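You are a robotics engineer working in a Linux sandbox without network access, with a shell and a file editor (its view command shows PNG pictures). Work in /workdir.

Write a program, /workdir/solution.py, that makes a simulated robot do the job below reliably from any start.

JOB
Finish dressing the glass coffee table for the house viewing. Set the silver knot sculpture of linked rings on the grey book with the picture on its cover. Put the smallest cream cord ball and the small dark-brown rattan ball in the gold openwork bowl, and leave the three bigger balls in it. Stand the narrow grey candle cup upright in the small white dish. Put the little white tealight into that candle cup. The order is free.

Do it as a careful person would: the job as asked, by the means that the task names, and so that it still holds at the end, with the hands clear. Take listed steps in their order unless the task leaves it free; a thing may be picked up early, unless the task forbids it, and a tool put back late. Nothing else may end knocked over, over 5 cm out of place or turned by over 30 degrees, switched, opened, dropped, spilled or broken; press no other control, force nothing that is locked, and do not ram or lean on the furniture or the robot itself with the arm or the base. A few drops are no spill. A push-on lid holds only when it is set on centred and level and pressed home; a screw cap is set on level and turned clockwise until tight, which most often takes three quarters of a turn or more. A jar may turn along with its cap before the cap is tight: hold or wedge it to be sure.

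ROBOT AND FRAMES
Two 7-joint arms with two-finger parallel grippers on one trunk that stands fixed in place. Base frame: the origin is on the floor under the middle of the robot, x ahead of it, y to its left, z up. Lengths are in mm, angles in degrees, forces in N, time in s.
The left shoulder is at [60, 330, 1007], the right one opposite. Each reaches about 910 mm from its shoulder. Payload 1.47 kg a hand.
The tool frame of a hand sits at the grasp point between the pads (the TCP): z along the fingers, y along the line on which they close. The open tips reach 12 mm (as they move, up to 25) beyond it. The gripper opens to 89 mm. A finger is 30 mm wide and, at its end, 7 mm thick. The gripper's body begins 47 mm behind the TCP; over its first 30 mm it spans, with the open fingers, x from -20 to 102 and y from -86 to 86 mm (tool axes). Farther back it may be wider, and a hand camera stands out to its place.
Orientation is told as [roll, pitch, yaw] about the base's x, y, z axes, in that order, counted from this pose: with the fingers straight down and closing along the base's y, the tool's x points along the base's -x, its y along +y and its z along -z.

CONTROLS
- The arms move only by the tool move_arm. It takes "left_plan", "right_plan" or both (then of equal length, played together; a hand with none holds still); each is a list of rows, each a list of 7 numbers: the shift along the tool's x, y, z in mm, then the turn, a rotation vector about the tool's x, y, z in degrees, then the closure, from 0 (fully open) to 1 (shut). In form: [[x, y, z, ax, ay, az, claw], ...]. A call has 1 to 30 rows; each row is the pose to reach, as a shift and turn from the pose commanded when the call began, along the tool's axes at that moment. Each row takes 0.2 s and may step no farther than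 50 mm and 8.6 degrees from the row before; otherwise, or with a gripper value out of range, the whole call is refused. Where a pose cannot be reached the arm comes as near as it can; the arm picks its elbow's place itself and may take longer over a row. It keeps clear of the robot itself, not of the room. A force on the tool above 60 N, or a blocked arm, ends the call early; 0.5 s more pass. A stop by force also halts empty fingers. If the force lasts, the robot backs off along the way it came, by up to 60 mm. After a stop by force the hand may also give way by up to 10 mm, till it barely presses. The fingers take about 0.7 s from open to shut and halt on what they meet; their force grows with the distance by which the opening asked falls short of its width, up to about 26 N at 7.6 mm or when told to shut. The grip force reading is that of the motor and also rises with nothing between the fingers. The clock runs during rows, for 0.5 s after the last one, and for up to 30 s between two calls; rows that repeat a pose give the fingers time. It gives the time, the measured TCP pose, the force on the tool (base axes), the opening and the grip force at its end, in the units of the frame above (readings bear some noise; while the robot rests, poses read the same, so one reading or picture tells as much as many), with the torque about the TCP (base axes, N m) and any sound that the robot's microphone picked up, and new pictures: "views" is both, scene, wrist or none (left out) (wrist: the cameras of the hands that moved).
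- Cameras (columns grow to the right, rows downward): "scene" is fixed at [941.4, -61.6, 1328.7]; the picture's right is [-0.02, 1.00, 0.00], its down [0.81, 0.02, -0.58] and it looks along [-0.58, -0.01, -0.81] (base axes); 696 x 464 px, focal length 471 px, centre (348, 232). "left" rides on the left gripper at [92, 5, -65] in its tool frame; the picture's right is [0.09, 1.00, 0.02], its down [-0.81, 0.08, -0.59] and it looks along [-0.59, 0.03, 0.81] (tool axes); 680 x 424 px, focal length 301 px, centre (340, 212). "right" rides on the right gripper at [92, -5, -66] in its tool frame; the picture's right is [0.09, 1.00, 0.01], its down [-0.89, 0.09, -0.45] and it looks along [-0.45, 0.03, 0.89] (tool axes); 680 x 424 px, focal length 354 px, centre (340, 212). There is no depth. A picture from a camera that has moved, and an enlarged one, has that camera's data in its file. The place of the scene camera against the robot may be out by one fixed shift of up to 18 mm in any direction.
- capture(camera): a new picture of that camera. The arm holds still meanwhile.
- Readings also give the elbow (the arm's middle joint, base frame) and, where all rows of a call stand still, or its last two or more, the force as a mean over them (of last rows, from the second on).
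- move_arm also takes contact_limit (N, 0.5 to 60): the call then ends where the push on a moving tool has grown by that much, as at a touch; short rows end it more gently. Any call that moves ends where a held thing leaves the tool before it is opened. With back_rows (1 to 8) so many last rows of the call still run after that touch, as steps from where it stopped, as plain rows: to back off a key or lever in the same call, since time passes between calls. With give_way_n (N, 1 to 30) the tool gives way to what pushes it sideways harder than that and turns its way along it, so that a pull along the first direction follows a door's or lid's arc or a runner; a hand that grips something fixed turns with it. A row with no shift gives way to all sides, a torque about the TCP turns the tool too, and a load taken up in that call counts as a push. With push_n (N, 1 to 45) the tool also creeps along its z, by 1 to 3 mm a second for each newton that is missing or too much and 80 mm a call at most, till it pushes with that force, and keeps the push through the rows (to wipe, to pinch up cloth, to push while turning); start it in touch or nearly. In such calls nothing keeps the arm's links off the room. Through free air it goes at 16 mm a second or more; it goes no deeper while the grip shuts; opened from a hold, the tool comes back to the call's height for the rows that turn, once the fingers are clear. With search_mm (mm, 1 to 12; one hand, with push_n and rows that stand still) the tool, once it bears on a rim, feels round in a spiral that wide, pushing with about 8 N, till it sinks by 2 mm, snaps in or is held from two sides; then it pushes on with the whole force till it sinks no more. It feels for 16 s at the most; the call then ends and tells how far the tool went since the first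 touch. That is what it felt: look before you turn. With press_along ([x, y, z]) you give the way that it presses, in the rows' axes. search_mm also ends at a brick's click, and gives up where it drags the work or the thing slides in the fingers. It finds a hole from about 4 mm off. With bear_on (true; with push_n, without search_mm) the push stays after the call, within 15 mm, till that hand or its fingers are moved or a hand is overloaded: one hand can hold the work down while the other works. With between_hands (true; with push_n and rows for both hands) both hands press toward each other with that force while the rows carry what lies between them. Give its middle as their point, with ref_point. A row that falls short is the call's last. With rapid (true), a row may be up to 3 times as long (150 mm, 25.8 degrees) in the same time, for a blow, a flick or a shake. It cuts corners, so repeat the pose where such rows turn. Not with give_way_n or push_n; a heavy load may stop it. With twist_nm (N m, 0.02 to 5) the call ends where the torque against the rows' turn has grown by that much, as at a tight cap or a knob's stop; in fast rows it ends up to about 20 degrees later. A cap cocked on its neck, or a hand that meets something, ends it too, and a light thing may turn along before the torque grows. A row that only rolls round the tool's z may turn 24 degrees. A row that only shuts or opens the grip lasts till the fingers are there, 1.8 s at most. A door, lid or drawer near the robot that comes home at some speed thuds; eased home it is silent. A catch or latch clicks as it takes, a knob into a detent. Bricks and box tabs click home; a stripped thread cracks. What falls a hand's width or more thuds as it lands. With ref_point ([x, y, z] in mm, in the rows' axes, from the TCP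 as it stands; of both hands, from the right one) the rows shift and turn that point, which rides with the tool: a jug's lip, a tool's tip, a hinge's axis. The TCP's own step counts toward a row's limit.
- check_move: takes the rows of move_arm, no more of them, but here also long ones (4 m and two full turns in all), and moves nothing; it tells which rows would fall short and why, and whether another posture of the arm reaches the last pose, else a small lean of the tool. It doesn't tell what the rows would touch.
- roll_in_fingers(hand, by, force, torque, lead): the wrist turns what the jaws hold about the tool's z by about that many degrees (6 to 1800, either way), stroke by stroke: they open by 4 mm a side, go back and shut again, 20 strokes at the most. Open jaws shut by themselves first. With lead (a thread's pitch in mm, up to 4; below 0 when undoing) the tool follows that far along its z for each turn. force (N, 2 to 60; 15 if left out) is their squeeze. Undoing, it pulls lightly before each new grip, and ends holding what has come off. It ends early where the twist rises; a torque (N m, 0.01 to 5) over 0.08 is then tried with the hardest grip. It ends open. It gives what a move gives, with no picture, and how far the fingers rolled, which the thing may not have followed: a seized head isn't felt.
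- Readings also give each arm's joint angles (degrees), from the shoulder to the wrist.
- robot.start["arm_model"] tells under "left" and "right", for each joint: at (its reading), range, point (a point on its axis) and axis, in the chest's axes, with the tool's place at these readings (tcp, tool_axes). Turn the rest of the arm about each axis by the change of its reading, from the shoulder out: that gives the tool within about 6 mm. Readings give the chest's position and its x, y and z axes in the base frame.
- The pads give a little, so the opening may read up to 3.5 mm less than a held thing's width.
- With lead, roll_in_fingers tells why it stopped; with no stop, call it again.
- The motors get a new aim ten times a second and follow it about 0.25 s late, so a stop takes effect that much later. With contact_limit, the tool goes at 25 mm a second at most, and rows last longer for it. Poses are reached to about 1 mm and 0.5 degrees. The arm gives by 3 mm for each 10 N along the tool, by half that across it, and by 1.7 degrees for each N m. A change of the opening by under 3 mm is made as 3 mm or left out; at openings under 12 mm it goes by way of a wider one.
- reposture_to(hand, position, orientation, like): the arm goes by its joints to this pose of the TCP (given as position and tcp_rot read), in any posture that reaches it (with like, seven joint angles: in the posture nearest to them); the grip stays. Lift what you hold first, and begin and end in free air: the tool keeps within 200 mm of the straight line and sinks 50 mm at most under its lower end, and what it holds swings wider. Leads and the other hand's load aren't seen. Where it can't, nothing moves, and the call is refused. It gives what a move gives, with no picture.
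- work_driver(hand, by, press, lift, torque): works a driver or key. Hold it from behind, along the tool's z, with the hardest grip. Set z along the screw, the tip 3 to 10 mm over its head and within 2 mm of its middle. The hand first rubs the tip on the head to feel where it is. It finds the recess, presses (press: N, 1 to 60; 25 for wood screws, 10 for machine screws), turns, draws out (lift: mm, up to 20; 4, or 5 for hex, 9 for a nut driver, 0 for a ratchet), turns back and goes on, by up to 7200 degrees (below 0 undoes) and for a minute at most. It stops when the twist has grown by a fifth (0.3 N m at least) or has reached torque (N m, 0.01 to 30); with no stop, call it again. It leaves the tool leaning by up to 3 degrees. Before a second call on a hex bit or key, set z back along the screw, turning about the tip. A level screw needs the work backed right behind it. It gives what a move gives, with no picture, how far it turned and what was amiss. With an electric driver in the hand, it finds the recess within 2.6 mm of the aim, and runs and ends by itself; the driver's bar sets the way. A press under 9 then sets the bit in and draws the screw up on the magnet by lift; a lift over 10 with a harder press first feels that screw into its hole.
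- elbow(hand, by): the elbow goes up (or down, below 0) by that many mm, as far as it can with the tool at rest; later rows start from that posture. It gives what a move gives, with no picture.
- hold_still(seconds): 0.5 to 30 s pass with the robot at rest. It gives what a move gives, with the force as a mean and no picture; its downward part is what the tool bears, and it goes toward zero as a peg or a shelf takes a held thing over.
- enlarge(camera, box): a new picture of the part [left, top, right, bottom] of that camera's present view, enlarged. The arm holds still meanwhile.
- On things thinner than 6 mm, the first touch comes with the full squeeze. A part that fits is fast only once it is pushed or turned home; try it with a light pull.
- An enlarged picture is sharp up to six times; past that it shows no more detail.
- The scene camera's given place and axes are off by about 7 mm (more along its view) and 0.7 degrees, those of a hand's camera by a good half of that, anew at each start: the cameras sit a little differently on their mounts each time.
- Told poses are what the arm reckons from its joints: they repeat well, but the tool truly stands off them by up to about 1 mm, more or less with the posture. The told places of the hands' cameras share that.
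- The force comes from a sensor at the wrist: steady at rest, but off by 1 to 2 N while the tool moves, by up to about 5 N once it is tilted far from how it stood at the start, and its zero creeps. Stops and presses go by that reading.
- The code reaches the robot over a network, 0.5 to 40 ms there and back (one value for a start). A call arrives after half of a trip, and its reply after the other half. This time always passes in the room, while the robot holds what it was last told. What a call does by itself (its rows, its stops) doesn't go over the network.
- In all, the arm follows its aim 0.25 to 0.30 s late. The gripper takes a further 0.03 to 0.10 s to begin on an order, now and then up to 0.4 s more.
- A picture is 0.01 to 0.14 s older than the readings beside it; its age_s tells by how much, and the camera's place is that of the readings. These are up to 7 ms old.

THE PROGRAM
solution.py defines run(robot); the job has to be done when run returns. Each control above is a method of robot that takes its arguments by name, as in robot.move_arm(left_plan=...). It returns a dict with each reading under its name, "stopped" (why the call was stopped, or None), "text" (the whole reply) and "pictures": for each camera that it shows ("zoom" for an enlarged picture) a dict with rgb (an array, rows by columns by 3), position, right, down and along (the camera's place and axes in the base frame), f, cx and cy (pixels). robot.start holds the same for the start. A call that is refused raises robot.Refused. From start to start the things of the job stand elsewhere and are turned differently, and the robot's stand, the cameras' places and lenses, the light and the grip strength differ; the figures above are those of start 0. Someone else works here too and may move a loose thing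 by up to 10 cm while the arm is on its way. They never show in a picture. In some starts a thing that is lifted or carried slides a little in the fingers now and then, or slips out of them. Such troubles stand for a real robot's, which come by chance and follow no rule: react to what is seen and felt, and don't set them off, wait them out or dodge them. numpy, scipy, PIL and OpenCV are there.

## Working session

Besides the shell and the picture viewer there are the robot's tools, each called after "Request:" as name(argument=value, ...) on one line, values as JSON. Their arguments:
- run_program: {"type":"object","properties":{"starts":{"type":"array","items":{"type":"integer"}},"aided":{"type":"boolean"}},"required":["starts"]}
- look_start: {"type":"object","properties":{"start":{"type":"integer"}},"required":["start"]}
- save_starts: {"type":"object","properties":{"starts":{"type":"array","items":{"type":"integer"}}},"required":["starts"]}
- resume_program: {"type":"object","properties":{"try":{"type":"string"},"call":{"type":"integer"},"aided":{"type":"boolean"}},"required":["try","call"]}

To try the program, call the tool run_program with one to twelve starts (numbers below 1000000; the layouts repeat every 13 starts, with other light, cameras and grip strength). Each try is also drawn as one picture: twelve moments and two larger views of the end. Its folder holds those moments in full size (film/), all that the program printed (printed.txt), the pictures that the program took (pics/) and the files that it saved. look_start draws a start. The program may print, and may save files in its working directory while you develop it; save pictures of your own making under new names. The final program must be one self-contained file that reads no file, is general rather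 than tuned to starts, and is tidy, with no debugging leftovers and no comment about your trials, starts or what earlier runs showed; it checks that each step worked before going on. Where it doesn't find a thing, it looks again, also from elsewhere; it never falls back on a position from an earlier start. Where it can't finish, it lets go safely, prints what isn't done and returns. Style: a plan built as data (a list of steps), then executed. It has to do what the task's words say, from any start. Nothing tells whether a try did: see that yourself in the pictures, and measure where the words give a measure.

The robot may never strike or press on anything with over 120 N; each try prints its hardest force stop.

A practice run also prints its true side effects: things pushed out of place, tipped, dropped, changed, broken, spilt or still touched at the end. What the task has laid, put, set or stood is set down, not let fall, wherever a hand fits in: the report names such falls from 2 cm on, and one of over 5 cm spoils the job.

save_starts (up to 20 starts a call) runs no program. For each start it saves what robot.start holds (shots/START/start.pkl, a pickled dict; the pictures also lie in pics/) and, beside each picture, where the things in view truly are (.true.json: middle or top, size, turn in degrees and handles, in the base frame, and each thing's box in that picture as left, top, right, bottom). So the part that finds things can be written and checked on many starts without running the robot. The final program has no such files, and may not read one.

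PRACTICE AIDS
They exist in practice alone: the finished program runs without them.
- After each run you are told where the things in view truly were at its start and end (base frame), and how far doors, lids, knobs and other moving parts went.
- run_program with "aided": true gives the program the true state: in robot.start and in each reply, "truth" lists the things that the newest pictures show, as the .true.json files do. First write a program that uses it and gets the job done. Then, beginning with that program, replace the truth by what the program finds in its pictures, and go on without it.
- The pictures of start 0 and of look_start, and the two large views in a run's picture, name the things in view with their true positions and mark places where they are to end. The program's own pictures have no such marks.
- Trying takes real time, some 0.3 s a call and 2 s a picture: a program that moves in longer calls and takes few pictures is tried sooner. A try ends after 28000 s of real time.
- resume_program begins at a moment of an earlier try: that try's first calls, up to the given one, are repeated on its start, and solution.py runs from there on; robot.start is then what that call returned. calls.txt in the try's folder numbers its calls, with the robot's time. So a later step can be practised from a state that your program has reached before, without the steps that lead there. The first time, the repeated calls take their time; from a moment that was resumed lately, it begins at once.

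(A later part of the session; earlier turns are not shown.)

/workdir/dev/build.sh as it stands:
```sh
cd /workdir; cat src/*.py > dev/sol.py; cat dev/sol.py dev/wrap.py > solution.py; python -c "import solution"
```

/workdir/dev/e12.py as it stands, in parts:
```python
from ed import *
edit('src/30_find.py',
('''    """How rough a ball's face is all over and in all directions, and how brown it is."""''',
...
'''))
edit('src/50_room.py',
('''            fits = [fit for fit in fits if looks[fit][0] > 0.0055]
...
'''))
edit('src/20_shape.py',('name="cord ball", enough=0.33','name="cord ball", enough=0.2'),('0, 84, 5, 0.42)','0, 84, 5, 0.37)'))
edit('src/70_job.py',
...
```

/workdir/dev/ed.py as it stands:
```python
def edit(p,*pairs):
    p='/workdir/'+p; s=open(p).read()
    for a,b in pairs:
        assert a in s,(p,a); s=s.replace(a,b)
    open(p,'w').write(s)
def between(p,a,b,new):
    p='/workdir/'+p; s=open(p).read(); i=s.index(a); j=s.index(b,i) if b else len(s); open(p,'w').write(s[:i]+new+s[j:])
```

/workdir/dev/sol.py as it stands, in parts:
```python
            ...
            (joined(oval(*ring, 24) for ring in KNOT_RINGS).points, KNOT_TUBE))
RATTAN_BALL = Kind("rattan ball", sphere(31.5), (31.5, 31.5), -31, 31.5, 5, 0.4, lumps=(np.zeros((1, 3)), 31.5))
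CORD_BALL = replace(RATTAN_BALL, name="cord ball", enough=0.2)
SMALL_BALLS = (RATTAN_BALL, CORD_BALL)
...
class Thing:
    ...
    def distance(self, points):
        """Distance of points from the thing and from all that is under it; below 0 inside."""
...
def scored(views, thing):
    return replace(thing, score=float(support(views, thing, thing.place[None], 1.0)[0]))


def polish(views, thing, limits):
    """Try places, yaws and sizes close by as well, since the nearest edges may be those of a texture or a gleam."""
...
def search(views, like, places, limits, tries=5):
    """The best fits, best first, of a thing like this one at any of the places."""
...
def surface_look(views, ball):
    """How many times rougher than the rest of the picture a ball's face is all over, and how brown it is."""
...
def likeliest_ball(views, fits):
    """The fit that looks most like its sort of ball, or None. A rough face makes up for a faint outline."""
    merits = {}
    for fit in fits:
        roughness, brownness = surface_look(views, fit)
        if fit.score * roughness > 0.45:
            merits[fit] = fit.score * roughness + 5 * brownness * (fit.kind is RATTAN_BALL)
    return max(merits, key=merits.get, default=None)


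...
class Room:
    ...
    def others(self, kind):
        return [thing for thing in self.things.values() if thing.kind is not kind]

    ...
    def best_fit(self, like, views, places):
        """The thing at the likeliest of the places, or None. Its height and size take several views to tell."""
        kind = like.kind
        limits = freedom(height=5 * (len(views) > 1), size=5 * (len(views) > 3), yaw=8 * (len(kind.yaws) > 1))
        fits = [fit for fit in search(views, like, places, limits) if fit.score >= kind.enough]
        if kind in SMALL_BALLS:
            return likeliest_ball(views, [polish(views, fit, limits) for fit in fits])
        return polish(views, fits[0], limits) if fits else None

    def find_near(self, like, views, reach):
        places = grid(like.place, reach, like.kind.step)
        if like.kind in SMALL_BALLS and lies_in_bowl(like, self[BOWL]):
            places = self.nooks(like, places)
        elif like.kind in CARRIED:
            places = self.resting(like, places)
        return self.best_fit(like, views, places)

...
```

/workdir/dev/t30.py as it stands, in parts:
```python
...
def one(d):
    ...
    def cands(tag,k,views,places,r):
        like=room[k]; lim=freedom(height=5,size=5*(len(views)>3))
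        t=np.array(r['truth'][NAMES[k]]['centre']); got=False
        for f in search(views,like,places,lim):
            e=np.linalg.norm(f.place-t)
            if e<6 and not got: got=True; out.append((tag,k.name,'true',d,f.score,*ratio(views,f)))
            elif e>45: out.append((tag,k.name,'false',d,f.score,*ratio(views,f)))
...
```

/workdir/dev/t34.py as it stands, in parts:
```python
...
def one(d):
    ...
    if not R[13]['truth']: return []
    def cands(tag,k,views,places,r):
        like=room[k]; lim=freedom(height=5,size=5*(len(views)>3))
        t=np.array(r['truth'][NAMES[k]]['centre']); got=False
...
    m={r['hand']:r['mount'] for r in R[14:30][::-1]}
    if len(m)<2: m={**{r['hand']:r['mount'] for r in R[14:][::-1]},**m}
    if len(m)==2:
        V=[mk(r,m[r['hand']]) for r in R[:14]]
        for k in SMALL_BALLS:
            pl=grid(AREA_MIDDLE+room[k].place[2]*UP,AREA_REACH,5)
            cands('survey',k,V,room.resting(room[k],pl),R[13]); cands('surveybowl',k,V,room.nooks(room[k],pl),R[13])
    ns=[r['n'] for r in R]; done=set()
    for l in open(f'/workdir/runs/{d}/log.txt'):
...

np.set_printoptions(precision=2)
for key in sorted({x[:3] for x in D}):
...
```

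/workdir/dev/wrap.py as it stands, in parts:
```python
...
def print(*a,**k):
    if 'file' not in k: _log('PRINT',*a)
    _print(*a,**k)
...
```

```bash
cd /workdir/dev && python3 - <<'EOF'
s=open('t30.py').read()
a=s.index("        for f in search(views,like,places,lim):"); b=s.index("    m={r['hand']")
s=s[:a]+'''        f=room.best_fit(like,views,places)
        if f is None: out.append((tag,k.name,'none',d,0,0,0,0)); return
        e=np.linalg.norm(f.place-t); g,b=surface_look(views,f)
        out.append((tag,k.name,'true' if e<20 else 'false',d,f.score,f.score*g,b,e))
'''+s[b:]
open('t34.py','w').write(s+'''
np.set_printoptions(precision=2)
for key in sorted({x[:3] for x in D}):
    X=np.array([x[4:] for x in D if x[:3]==key]); print(key,len(X),'score,prod,brown,err min',X.min(0),'max',X.max(0))
''')
EOF
OMP_NUM_THREADS=1 timeout 575 python3 t34.py
```

```text
('bowl3', 'cord ball', 'false') 6 score,prod,brown,err min [  0.27   0.48  -0.13 144.75] max [  0.55   1.49   0.56 374.09]
('bowl3', 'cord ball', 'none') 25 score,prod,brown,err min [0 0 0 0] max [0 0 0 0]
('bowl3', 'cord ball', 'true') 29 score,prod,brown,err min [ 0.52  1.03 -0.13  0.28] max [0.7  1.56 0.35 3.12]
('bowl3', 'rattan ball', 'true') 30 score,prod,brown,err min [0.55 1.21 0.22 0.29] max [0.7  1.79 0.79 2.18]
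('survey', 'cord ball', 'true') 31 score,prod,brown,err min [ 0.49  0.79 -0.13  0.43] max [0.69 1.97 0.31 3.01]
('survey', 'rattan ball', 'true') 31 score,prod,brown,err min [0.67 1.56 0.37 0.15] max [0.85 2.62 0.71 2.05]
('surveybowl', 'cord ball', 'false') 1 score,prod,brown,err min [  0.35   0.54   0.31 311.49] max [  0.35   0.54   0.31 311.49]
('surveybowl', 'cord ball', 'none') 30 score,prod,brown,err min [0 0 0 0] max [0 0 0 0]
('surveybowl', 'rattan ball', 'none') 31 score,prod,brown,err min [0 0 0 0] max [0 0 0 0]
('table3', 'cord ball', 'true') 4 score,prod,brown,err min [0.5  1.13 0.13 0.76] max [0.66 1.51 0.28 1.08]
```

```bash
cd /workdir/dev && python3 - <<'EOF'
from ed import *
edit('src/30_find.py',('if fit.score * roughness > 0.45:','if fit.score * roughness >= fit.kind.enough:'))
edit('src/20_shape.py',('name="cord ball", enough=0.2','name="cord ball"'),('-31, 31.5, 5, 0.4, lumps','-31, 31.5, 5, 0.5, lumps'))
between('src/50_room.py','        fits = [fit for fit in search(','\n    def find_near','''        fits = search(views, like, places, limits)
        if kind in SMALL_BALLS:
            return likeliest_ball(views, [polish(views, fit, limits) for fit in fits + [scored(views, like)]])
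        return polish(views, fits[0], limits) if fits and fits[0].score >= kind.enough else None
''')
edit('dev/t34.py',("f.score*g,b,e))","f.score*g,min(o.distance(f.place[None])[0] for o in room.others(k))-f.radius,e))"),("brown,err","gap,err"))
EOF
echo "print(*[(x[3],np.round(x[4:],2)) for x in D if x[2]=='false'],sep='\n')" >> t34.py
cd .. && sh dev/build.sh && awk 'length>120' dev/sol.py; cd dev; OMP_NUM_THREADS=1 timeout 280 python3 t32.py;  OMP_NUM_THREADS=1 timeout 290 python3 t34.py
```

```text
('candle cup', 0) 144 accepted 144 err [2.2 2.3 2.3 2.3 2.5] []
('candle cup', 1) 143 accepted 0 err [] []
('cord ball', 0) 82 accepted 82 err [1.8 2.  2.  2.4 3.5] []
('cord ball', 1) 82 accepted 0 err [] []
('rattan ball', 0) 62 accepted 62 err [2.  2.  2.2 2.2 2.3] []
('rattan ball', 1) 62 accepted 0 err [] []
('bowl3', 'cord ball', 'false') 2 score,prod,gap,err min [  0.34   0.56  -5.85 144.75] max [  0.55   1.49  -0.42 292.28]
('bowl3', 'cord ball', 'none') 7 score,prod,gap,err min [0 0 0 0] max [0 0 0 0]
('bowl3', 'cord ball', 'true') 51 score,prod,gap,err min [ 0.29  0.61 -8.77  0.32] max [ 0.7   1.56 66.82  4.93]
('bowl3', 'rattan ball', 'true') 30 score,prod,gap,err min [ 0.55  1.21 -6.9   0.29] max [0.7  1.83 1.25 1.99]
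('survey', 'cord ball', 'true') 31 score,prod,gap,err min [0.49 0.79 9.22 0.43] max [ 0.69  1.98 66.56  3.31]
('survey', 'rattan ball', 'true') 31 score,prod,gap,err min [ 0.67  1.56 21.32  0.14] max [ 0.85  2.62 84.38  2.03]
('surveybowl', 'cord ball', 'true') 31 score,prod,gap,err min [0.49 0.79 9.21 0.43] max [ 0.69  1.98 66.65  3.31]
('surveybowl', 'rattan ball', 'true') 31 score,prod,gap,err min [ 0.67  1.56 21.32  0.14] max [ 0.85  2.62 84.38  2.03]
('table3', 'cord ball', 'true') 4 score,prod,gap,err min [ 0.51  1.13 15.31  0.76] max [ 0.66  1.52 43.88  1.09]
('018_start68', array([  0.55,   1.49,  -5.85, 144.75]))
('025_start210', array([  0.34,   0.56,  -0.42, 292.28]))
```

```bash
cd /workdir && sh dev/build.sh && awk 'length>120' dev/sol.py; tail -2 solution.py
```

```text
        _pickle.dump(_S['views'],open('views.pkl','wb'))
        _log('END cpu %.0f'%_time.process_time())
```

Request:
run_program(starts=[229,212], aided=true)

```text
start 229: the program ran to its end; ended at 430 s after 289 calls; force stops 0; side effects: none; picture: runs/040_start229/film.png
truly, at the start (base frame, mm): knot sculpture middle [534.0, -301.0, 435.0], turned 2.0 degrees; grey design book middle [510.0, -108.0, 440.0], turned -162.0 degrees; small cotton cord ball middle [712.0, -60.0, 424.0], turned -65.0 degrees; small rattan ball middle [262.0, 10.0, 423.0], turned 100.0 degrees; narrow candle cup middle [707.0, -290.0, 435.0], turned -88.0 degrees; trinket dish top [309.0, -202.0, 401.0], turned 77.0 degrees; tealight middle [724.0, -198.0, 401.0], turned 83.0 degrees; votive top [707.0, -290.0, 397.0], turned -88.0 degrees; medium cotton cord ball middle [516.0, 213.0, 466.0], turned 11.0 degrees; openwork bowl middle [480.0, 245.0, 462.0], turned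 9.0 degrees; medium cotton cord ball middle [433.0, 233.0, 467.0], turned 3.0 degrees; medium twine ball middle [491.0, 292.0, 466.0], turned 5.0 degrees; grey design book cover middle [511.0, -109.0, 450.0], turned to -0.0 degrees (shut 0.0, open 175.0); black photo book cover middle [522.0, -92.0, 428.0], turned to -0.0 degrees (shut 0.0, open 175.0); black photo book middle [523.0, -94.0, 411.0], turned 9.0 degrees; glass coffee table middle [490.0, 76.0, 200.0], turned -87.0 degrees
truly, at the end (base frame, mm): knot sculpture middle [511.0, -108.0, 493.0], turned 47.0 degrees; grey design book middle [510.0, -108.0, 440.0], turned -162.0 degrees; small cotton cord ball middle [476.0, 155.0, 488.0], turned -7.0 degrees; small rattan ball middle [421.0, 304.0, 480.0], turned 113.0 degrees; narrow candle cup middle [309.0, -202.0, 442.0], turned -38.0 degrees; trinket dish top [309.0, -202.0, 401.0], turned 77.0 degrees; votive top [309.0, -202.0, 404.0], turned -38.0 degrees; medium twine ball middle [491.0, 291.0, 465.0], turned 6.0 degrees; medium cotton cord ball middle [434.0, 232.0, 467.0], turned 1.0 degrees; openwork bowl middle [480.0, 245.0, 462.0], turned 9.0 degrees; medium cotton cord ball middle [517.0, 213.0, 467.0], turned 11.0 degrees
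truly, parts that move: grey design book cover turns from 0 (shut) to 175 (open) degrees: -0 at the start, -0 to -0 on the way, -0 at the end; black photo book cover turns from 0 (shut) to 175 (open) degrees: -0 at the start, -0 to -0 on the way, -0 at the end
stand the candle cup in the dish: the candle cup is not where it was

start 212: the program ran to its end; ended at 393 s after 259 calls; force stops 0; side effects: none; picture: runs/040_start212/film.png
truly, at the start (base frame, mm): knot sculpture middle [478.0, -313.0, 442.0], turned -2.0 degrees; grey design book middle [475.0, -87.0, 447.0], turned -83.0 degrees; small cotton cord ball middle [664.0, 41.0, 428.0], turned -92.0 degrees; openwork bowl top [460.0, 260.0, 426.0], turned -116.0 degrees; small rattan ball middle [300.0, 14.0, 427.0], turned 9.0 degrees; narrow candle cup middle [664.0, -252.0, 440.0], turned 80.0 degrees; trinket dish top [271.0, -167.0, 405.0], turned -92.0 degrees; tealight middle [674.0, -146.0, 406.0], turned 18.0 degrees; votive top [664.0, -252.0, 402.0], turned 80.0 degrees; medium twine ball middle [493.0, 225.0, 470.0], turned -119.0 degrees; grey design book cover middle [477.0, -87.0, 457.0], turned to -0.0 degrees (shut 0.0, open 175.0); trinket dish middle [271.0, -167.0, 409.0], turned -92.0 degrees; medium cotton cord ball middle [414.0, 249.0, 471.0], turned -113.0 degrees; openwork bowl middle [460.0, 260.0, 466.0], turned -116.0 degrees; black photo book cover middle [489.0, -98.0, 435.0], turned to -0.0 degrees (shut 0.0, open 175.0); medium cotton cord ball middle [476.0, 306.0, 472.0], turned -121.0 degrees
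truly, at the end (base frame, mm): knot sculpture middle [474.0, -87.0, 503.0], turned 106.0 degrees; grey design book middle [475.0, -87.0, 447.0], turned -83.0 degrees; small cotton cord ball middle [410.0, 327.0, 488.0], turned -121.0 degrees; small rattan ball middle [545.0, 277.0, 486.0], turned 74.0 degrees; narrow candle cup middle [272.0, -166.0, 447.0], turned 110.0 degrees; trinket dish top [271.0, -167.0, 405.0], turned -92.0 degrees; tealight middle [274.0, -171.0, 416.0], turned 39.0 degrees; votive top [272.0, -166.0, 409.0], turned 110.0 degrees; medium cotton cord ball middle [479.0, 305.0, 472.0], turned -117.0 degrees; medium cotton cord ball middle [414.0, 250.0, 471.0], turned -115.0 degrees; openwork bowl middle [462.0, 260.0, 466.0], turned -117.0 degrees; medium twine ball middle [493.0, 224.0, 470.0], turned -120.0 degrees
truly, parts that move: grey design book cover turns from 0 (shut) to 175 (open) degrees: -0 at the start, -0 to -0 on the way, -0 at the end; black photo book cover turns from 0 (shut) to 175 (open) degrees: -0 at the start, -0 to -0 on the way, -0 at the end
```

```bash
cd /workdir && grep -B4 "UNCONF" runs/040_start229/log.txt | cut -c1-170; grep "fit.*cord" runs/040_start229/log.txt | cut -c1-150; grep -H "TRUTH moved\|UNCONF" runs/039_start228/log.txt runs/039_start229/log.txt | grep -v "cord ball shown" | cut -c1-170; cp dev/sol.py solution.py; rm -rf dev/src_v5; cp -r src dev/src_v5
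```

```text
126 203.9     fit  1 v 1805 p 0.0s candle cup [ 706.3 -290.5  392.5] s0.52 k0.991 ERR [-0.7 -0.5 -0.8]
127 205.2       TRUTH moved narrow candle cup [15. 26.  0.] -> [722.0, -264.0, 435.0] 0
129 206.2     fit candle cup 1 v 49 p 0.1s None
129 206.2     fit  1 v 1804 p 0.1s candle cup [ 721.4 -263.9  392.5] s0.52 k0.991 ERR [-0.6  0.1 -0.8]
129 206.2   UNCONFIRMED candle cup shown 1.00
 48  65.2     fit  14 v 31362 p 0.9s cord ball [711.6 -59.9 423.9] s0.52 k1.011 ERR [-0.4  0.1  0.1]
 88 149.0     fit  1 v 49 p 0.1s cord ball [711.5 -60.5 423.9] s0.41 k1.011 ERR [-0.5 -0.5  0.1]
 88 149.0     fit  1 v 2025 p 0.1s cord ball [711.5 -60.5 423.9] s0.41 k1.011 ERR [-0.5 -0.5  0.1]
 91 151.6     fit  1 v 49 p 0.1s cord ball [711.5 -60.5 423.9] s0.52 k1.011 ERR [-0.5 -0.5  0.1]
 91 151.6     fit  1 v 2025 p 0.1s cord ball [711.5 -60.5 423.9] s0.52 k1.011 ERR [-0.5 -0.5  0.1]
121 196.7     fit  3 v 5140 p 0.4s cord ball [474.9 155.5 488. ] s0.62 k1.011 ERR [-1.1  0.5  0.3]
runs/039_start228/log.txt: 72 128.4       TRUTH moved small rattan ball [ 4. -1. -5.] -> [437.0, 377.0, 461.0] 35
runs/039_start228/log.txt: 95 159.3       TRUTH moved small cotton cord ball [ 4. -1.  0.] -> [680.0, 66.0, 409.0] 22
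runs/039_start228/log.txt:106 178.6       TRUTH moved small rattan ball [5. 2. 1.] -> [442.0, 379.0, 462.0] 35
runs/039_start228/log.txt:106 178.6       TRUTH moved openwork bowl [6. 2. 0.] -> [504.0, 329.0, 445.0] 0
runs/039_start228/log.txt:106 178.6       TRUTH moved medium twine ball [6. 2. 0.] -> [461.0, 313.0, 449.0] 46
runs/039_start228/log.txt:124 203.3       TRUTH moved narrow candle cup [ 1. 62.  0.] -> [635.0, -218.0, 420.0] 0
runs/039_start228/log.txt:125 204.3       TRUTH moved narrow candle cup [0. 7. 0.] -> [635.0, -211.0, 420.0] 0
runs/039_start228/log.txt:126 204.3   UNCONFIRMED candle cup shown 1.00
runs/039_start228/log.txt:239 361.6       TRUTH moved tealight [  7.  -3. -64.] -> [284.0, -46.0, 406.0] 90
runs/039_start229/log.txt: 72 127.7       TRUTH moved small rattan ball [-1. -4. -4.] -> [559.0, 270.0, 479.0] 29
runs/039_start229/log.txt:614 932.3       TRUTH moved tealight [-32.  43.   0.] -> [552.0, -74.0, 459.0] 0
runs/039_start229/log.txt:616 933.3   UNCONFIRMED tealight shown 1.00
runs/039_start229/log.txt:660 993.8       TRUTH moved tealight [  0.   0. -76.] -> [311.0, -199.0, 412.0] 0
```

```bash
cd /workdir && grep -n "tealight\|RELEASE\|rest\|stop" runs/039_start228/log.txt | tail -24 | cut -c1-200; grep -H -B1 -A2 "RELEASE" runs/0[2-4]*/log.txt | grep -B1 "TRUTH moved tealight \[.*-[5-9][0-9]\.\]" | grep -v "^--" | cut -c6-150 | paste - - | sed 's/log.txt//g; s/  */ /g' | cut -c1-210; cat dev/drops.py | head -30; cat dev/e11.py | head -70
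```

```text
65:170 264.6   RELEASE [274.9 -42.5 443. ] spin-3 lean[-0. -0.] spare32 w 58.8 [275.0, -43.0, 427.0] 0
68:182 279.4 CHOOSE 0.1s tealight right [635.5 -58.2 408.6] spin-15 lean[10.  0.] spare11 cost 2.6 [[ 639.7 -137.5  378.9]]
69:187 288.7     fit  1 v 81 p 0.1s tealight [639.3 -57.1 378.9] s0.89 k0.945 ERR [-0.7  0.9 -0.8]
70:187 288.7     fit  1 v 3969 p 0.0s tealight [639.3 -57.1 378.9] s0.89 k0.945 ERR [-0.7  0.9 -0.8]
71:190 291.9     fit  1 v 81 p 0.1s tealight [639.4 -57.7 378.9] s0.84 k0.945 ERR [-0.6  0.3 -0.8]
72:190 291.9     fit  1 v 3969 p 0.1s tealight [639.4 -57.7 378.9] s0.84 k0.945 ERR [-0.6  0.3 -0.8]
73:196 299.2   picked w 32.5 /32.7 27.4 tealight [638.9 -57.8 378.9] s0.84 k0.945 ERR [-1.1  0.2 -0.8]
74:199 304.5   rest [ 635.1 -138.1  407.6] station
75:202 311.1   stop: stopped in row 10 (right hand): the force on the tool changed by as much as was asked; the commanded pose now  ([635.1, -137.8, 407.9], [0.3, -0.2, 0.6])
76:202 311.1   RELEASE [ 635.1 -137.8  407.9] spin-9 lean[10. -0.] spare35 w 32.5 [640.0, -137.0, 387.0] 0
77:214 327.0     fit  3 v 6693 p 0.2s tealight [ 640.2 -136.6  378.9] s0.88 k0.945 ERR [ 0.2  1.4 -0.8]
78:214 327.0 CHOOSE 0.0s tealight right [ 640.2 -136.6  408.9] spin-8 lean[0. 0.] spare8 cost 1.2 None
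79:219 335.2     fit  1 v 81 p 0.1s tealight [ 640.2 -136.2  378.9] s0.90 k0.945 ERR [ 0.2  1.8 -0.8]
80:219 335.2     fit  1 v 3843 p 0.0s tealight [ 640.2 -136.2  378.9] s0.90 k0.945 ERR [ 0.2  1.8 -0.8]
81:222 337.8     fit  1 v 81 p 0.1s tealight [ 640.1 -136.8  378.9] s0.80 k0.945 ERR [ 0.1  1.2 -0.8]
82:222 337.8     fit  1 v 3845 p 0.1s tealight [ 640.1 -136.8  378.9] s0.80 k0.945 ERR [ 0.1  1.2 -0.8]
83:228 345.0   picked w 32.5 /32.7 28.0 tealight [ 638.7 -137.6  378.9] s0.80 k0.945 ERR [-1.3  0.4 -0.8]
86:234 353.4   rest [275.8 -40.9 492.5] 
89:237 359.3   RELEASE [275.6 -40.5 492.6] spin-3 lean[0. 1.] spare31 w 32.5 [276.0, -42.0, 470.0] 0
90:239 361.6       TRUTH moved tealight [  7.  -3. -64.] -> [284.0, -46.0, 406.0] 90
91:249 373.9     fit tealight 3 v 6921 p 0.2s None
101:269 400.9   rest [464.6 -48.6 518.1] 
102:272 408.0   stop: stopped in row 13 (right hand): the force on the tool changed by as much as was asked; the commanded pose now  ([464.0, -49.0, 518.2], [-0.3, -0.2, -7.0])
103:272 408.0   RELEASE [464.  -49.  518.2] spin-1 lean[ 1. 10.] spare166 w 21.6 [474.0, -64.0, 484.0] 0
022_start104/:168 262.5 RELEASE [687.4 161.6 503.6] spin-5 lean[-0. -0.] spare18 w 34.7 [688.0, 160.0, 482.0] 0	022_start104/-170 264.8 TRUTH moved tealight [ 1. 3. -79.] -> [689.0, 163.0, 403.0] 0
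022_start105/:228 343.0 RELEASE [ 260.3 -126.3 506.7] spin5 lean[ 0. -0.] spare52 w 34.3 [259.0, -128.0, 483.0] 0	022_start105/-230 345.2 TRUTH moved tealight [ 5. -4. -76.] -> [264.0, -132.0, 407.0] 0
022_start106/:197 302.6 RELEASE [740.7 179.7 510.2] spin3 lean[10. 0.] spare10 w 33.6 [744.0, 179.0, 488.0] 0	022_start106/-199 304.9 TRUTH moved tealight [ -1. 5. -77.] -> [743.0, 184.0, 411.0] 0
022_start107/:230 356.4 RELEASE [ 306.1 -183.9 502.7] spin-1 lean[-0. -0.] spare97 w 34.0 [306.0, -183.0, 476.0] 0	022_start107/-232 358.7 TRUTH moved tealight [ 0. 0. -72.] -> [306.0, -183.0, 404.0] 0
022_start108/:199 306.7 RELEASE [ 273.2 -165. 515.5] spin2 lean[0. 0.] spare62 w 33.9 [274.0, -165.0, 492.0] 0	022_start108/-201 309.1 TRUTH moved tealight [ 1. 0. -76.] -> [274.0, -165.0, 416.0] 0
022_start109/:199 304.4 RELEASE [ 290.9 -189.9 506.3] spin-1 lean[0. 0.] spare80 w 34.0 [292.0, -189.0, 485.0] 0	022_start109/-201 306.7 TRUTH moved tealight [ 0. -1. -77.] -> [292.0, -190.0, 408.0] 0
022_start110/:229 357.9 RELEASE [310.3 -85.9 522.3] spin-4 lean[-0. -0.] spare102 w 33.6 [312.0, -84.0, 503.0] 0	022_start110/-231 360.2 TRUTH moved tealight [ 3. -4. -78.] -> [315.0, -88.0, 425.0] 0
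022_start111/:199 306.0 RELEASE [272.4 -45.7 492.3] spin-3 lean[ 0. -0.] spare63 w 32.6 [274.0, -43.0, 466.0] 0	022_start111/-201 308.4 TRUTH moved tealight [ 3. -2. -69.] -> [277.0, -45.0, 397.0] 0
022_start112/:201 307.4 RELEASE [ 308.8 -201.4 511. ] spin3 lean[ 0. -0.] spare99 w 33.4 [310.0, -202.0, 488.0] 0	022_start112/-203 309.7 TRUTH moved tealight [ 1. -2. -76.] -> [311.0, -204.0, 412.0] 0
022_start114/:229 346.6 RELEASE [ 334.3 -178.8 509.3] spin1 lean[-0. -0.] spare126 w 34.4 [335.0, -178.0, 488.0] 0	022_start114/-231 348.9 TRUTH moved tealight [ -1. 1. -77.] -> [334.0, -177.0, 410.0] 0
022_start115/:317 471.4 RELEASE [272.2 -92.4 509.3] spin2 lean[0. 0.] spare62 w 33.6 [271.0, -93.0, 483.0] 0	022_start115/-319 474.3 TRUTH moved tealight [ -4. 4. -72.] -> [267.0, -89.0, 411.0] 0
022_start116/:245 385.0 RELEASE [273.3 40. 501.5] spin-0 lean[-0. -0.] spare64 w 34.5 [273.0, 40.0, 479.0] 0	022_start116/-247 387.4 TRUTH moved tealight [ 0. 2. -76.] -> [274.0, 41.0, 403.0] 0
025_start200/:229 345.3 RELEASE [ 292. -187.4 508. ] spin-1 lean[0. 0.] spare81 w 34.0 [292.0, -187.0, 484.0] 0	025_start200/-231 347.6 TRUTH moved tealight [ 1. -4. -76.] -> [292.0, -192.0, 408.0] 0
026_start210/:172 270.4 RELEASE [739.2 177.3 510.6] spin3 lean[10. 1.] spare12 w 33.2 [742.0, 177.0, 488.0] 0	026_start210/-174 272.6 TRUTH moved tealight [ 5. -2. -68.] -> [747.0, 175.0, 420.0] 90
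036_start213/:350 532.9 RELEASE [ 289.4 -188.8 506.1] spin-1 lean[-0. -0.] spare80 w 34.1 [290.0, -189.0, 484.0] 0	036_start213/-352 535.2 TRUTH moved tealight [ 4. -4. -76.] -> [294.0, -193.0, 408.0] 0
036_start215/:212 325.5 RELEASE [275.8 -39.9 492.7] spin-3 lean[ 0. -0.] spare67 w 32.4 [276.0, -41.0, 470.0] 0	036_start215/-214 328.4 TRUTH moved tealight [ -1. 0. -73.] -> [275.0, -41.0, 397.0] 0
036_start219/:211 336.0 RELEASE [266.2 -91.7 508.6] spin1 lean[0. 0.] spare54 w 33.5 [267.0, -91.0, 486.0] 0	036_start219/-213 338.9 TRUTH moved tealight [ 1. -1. -75.] -> [267.0, -92.0, 411.0] 0
039_start224/:213 327.1 RELEASE [ 308.5 -182.7 502.4] spin-1 lean[ 0. -0.] spare45 w 34.0 [308.0, -183.0, 480.0] 0	039_start224/-215 329.5 TRUTH moved tealight [ 0. 0. -76.] -> [308.0, -183.0, 404.0] 0
039_start228/:237 359.3 RELEASE [275.6 -40.5 492.6] spin-3 lean[0. 1.] spare31 w 32.5 [276.0, -42.0, 470.0] 0	039_start228/-239 361.6 TRUTH moved tealight [ 7. -3. -64.] -> [284.0, -46.0, 406.0] 90
039_start229/:658 991.2 RELEASE [ 312. -199.1 510.7] spin2 lean[ 0. -0.] spare46 w 33.7 [311.0, -199.0, 488.0] 0	039_start229/-660 993.8 TRUTH moved tealight [ 0. 0. -76.] -> [311.0, -199.0, 412.0] 0
039_start230/:210 315.8 RELEASE [ 267.4 -164.4 509.1] spin1 lean[0. 0.] spare9 w 34.0 [268.0, -164.0, 487.0] 0	039_start230/-212 318.0 TRUTH moved tealight [ 1. -3. -77.] -> [269.0, -167.0, 410.0] 0
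040_start212/:210 324.5 RELEASE [ 273.4 -163.3 513.7] spin2 lean[-0. -0.] spare17 w 34.1 [273.0, -164.0, 491.0] 0	040_start212/-212 327.4 TRUTH moved tealight [ 1. -7. -75.] -> [274.0, -171.0, 416.0] 0
040_start229/:240 361.4 RELEASE [ 309.1 -200.5 511.4] spin2 lean[1. 0.] spare41 w 34.0 [309.0, -200.0, 489.0] 0	040_start229/-242 363.7 TRUTH moved tealight [ -1. 3. -77.] -> [308.0, -197.0, 412.0] 0
import sys,glob,json,numpy as np,collections
D=collections.defaultdict(list)
for f in sorted(glob.glob(f'/workdir/runs/{sys.argv[1]}*/drops.txt')):
    for l in open(f).read().split('\n')[1:-1]:
        x=json.loads(l); D[tuple(x[:3])].append(x[3]+x[4:]+[int(f.split('start')[1].split('/')[0])])
for k,v in D.items():
    v=np.array(v,float); c,s=np.cos(np.radians(k[0])),np.sin(np.radians(k[0])); v[:,0],v[:,2]=c*v[:,0]+s*v[:,2],c*v[:,2]-s*v[:,0]; ok=v[:,2]>15; v=v[ok]; r=np.hypot(v[:,0],v[:,1]); big=r>9
    if len(v): print(k,'n',len(v),'lost',(~ok).sum(),'<2.5: %.2f >9: %.2f >18: %.2f'%((r<2.5).mean(),big.mean(),(r>18).mean()),'alongY %.2f'%(np.abs(v[big,1])>np.abs(v[big,0])).mean(),'flips',(np.abs(v[:,4]-v[:,3])>20).sum(),'fell %.2f'%(v[:,6]>99).mean(),'F',np.percentile(v[:,6]%100,[10,50,90]).round(1),'by start',[int(big[v[:,-1]==s].sum()) for s in np.unique(v[:,-1])])

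import json
def run(robot):
    a=Arm(robot,'right'); a.park()
    def truth(): return {t['name']:t for t in a.reading['truth']}
    a.go(a.natural([560,-80,650],0,15)); a.reading=dict(a.reading,truth=robot.capture(camera='right')['truth']); T=truth(); book=T['grey design book']; B=np.array([*book['centre'][:2],book['foot_top_z'][1]])
    out=open('drops.txt','w'); rng=np.random.default_rng(0); first=True
    for lean,up,mode in [(15,6,'full')]+VAR*45:
        t=T['tealight']
        if t['tilt']>5 and t['tilt']<175: lean,up,mode=0,12,'side'
        base=np.array([*t['centre'][:2],t['foot_top_z'][0]]); axes=a.natural(base,rng.uniform(-20,20)*(not first),lean).axes
        g=Pose(base+up*UP-24.3*axes[:,2]+axes[:,0]*(rng.uniform(-1,1)+12*(mode=='edge')),axes)
        a.claw=0.3; a.go(g.shifted(25*UP),g,pace=20); a.set_opening(0)
        r=g.shifted(B-base+(76 if not first else 3)*UP); a.follow([g.at_height(r.position[2]+5+20*first),r.shifted((5+20*first)*UP),r],25); 
        if first: robot.capture(camera='right'); first=False
        a.wait(0.5); t0=truth()['tealight']; w=a.opening
        if mode=='relax' or mode=='edge': a.set_opening(w-2); a.set_opening(89)
        elif mode=='roll': a.reading=robot.roll_in_fingers(hand='right',by=6,force=2); a.set_opening(89)
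        elif mode[0]=='d': a.set_opening(w+float(mode[1:])); w=a.reading['right_finger_force']+100*(truth()['tealight']['centre'][2]<t0['centre'][2]-20); a.set_opening(89)
        elif mode=='creep':
            for dd in np.arange(-1.5,0.5,0.15):
                a.set_opening(w+dd)
                if a.reading['right_finger_force']<0.5: break
                a.set_opening(w-6)
            w=dd+10; a.set_opening(89)
        else: a.set_opening(89)
        T=truth(); t=T['tealight']; d=np.subtract(t['centre'],t0['centre'])@axes
        print(json.dumps([lean,up,mode,d.round(1).tolist(),t0['tilt'],t['tilt'],wrapped(t['yaw']-t0['yaw']),w]),file=out,flush=True)
VAR=[(10,6,'relax'),(20,7.6,'relax'),(30,10,'relax'),(0,6,'creep'),(0,2,'relax')]
```

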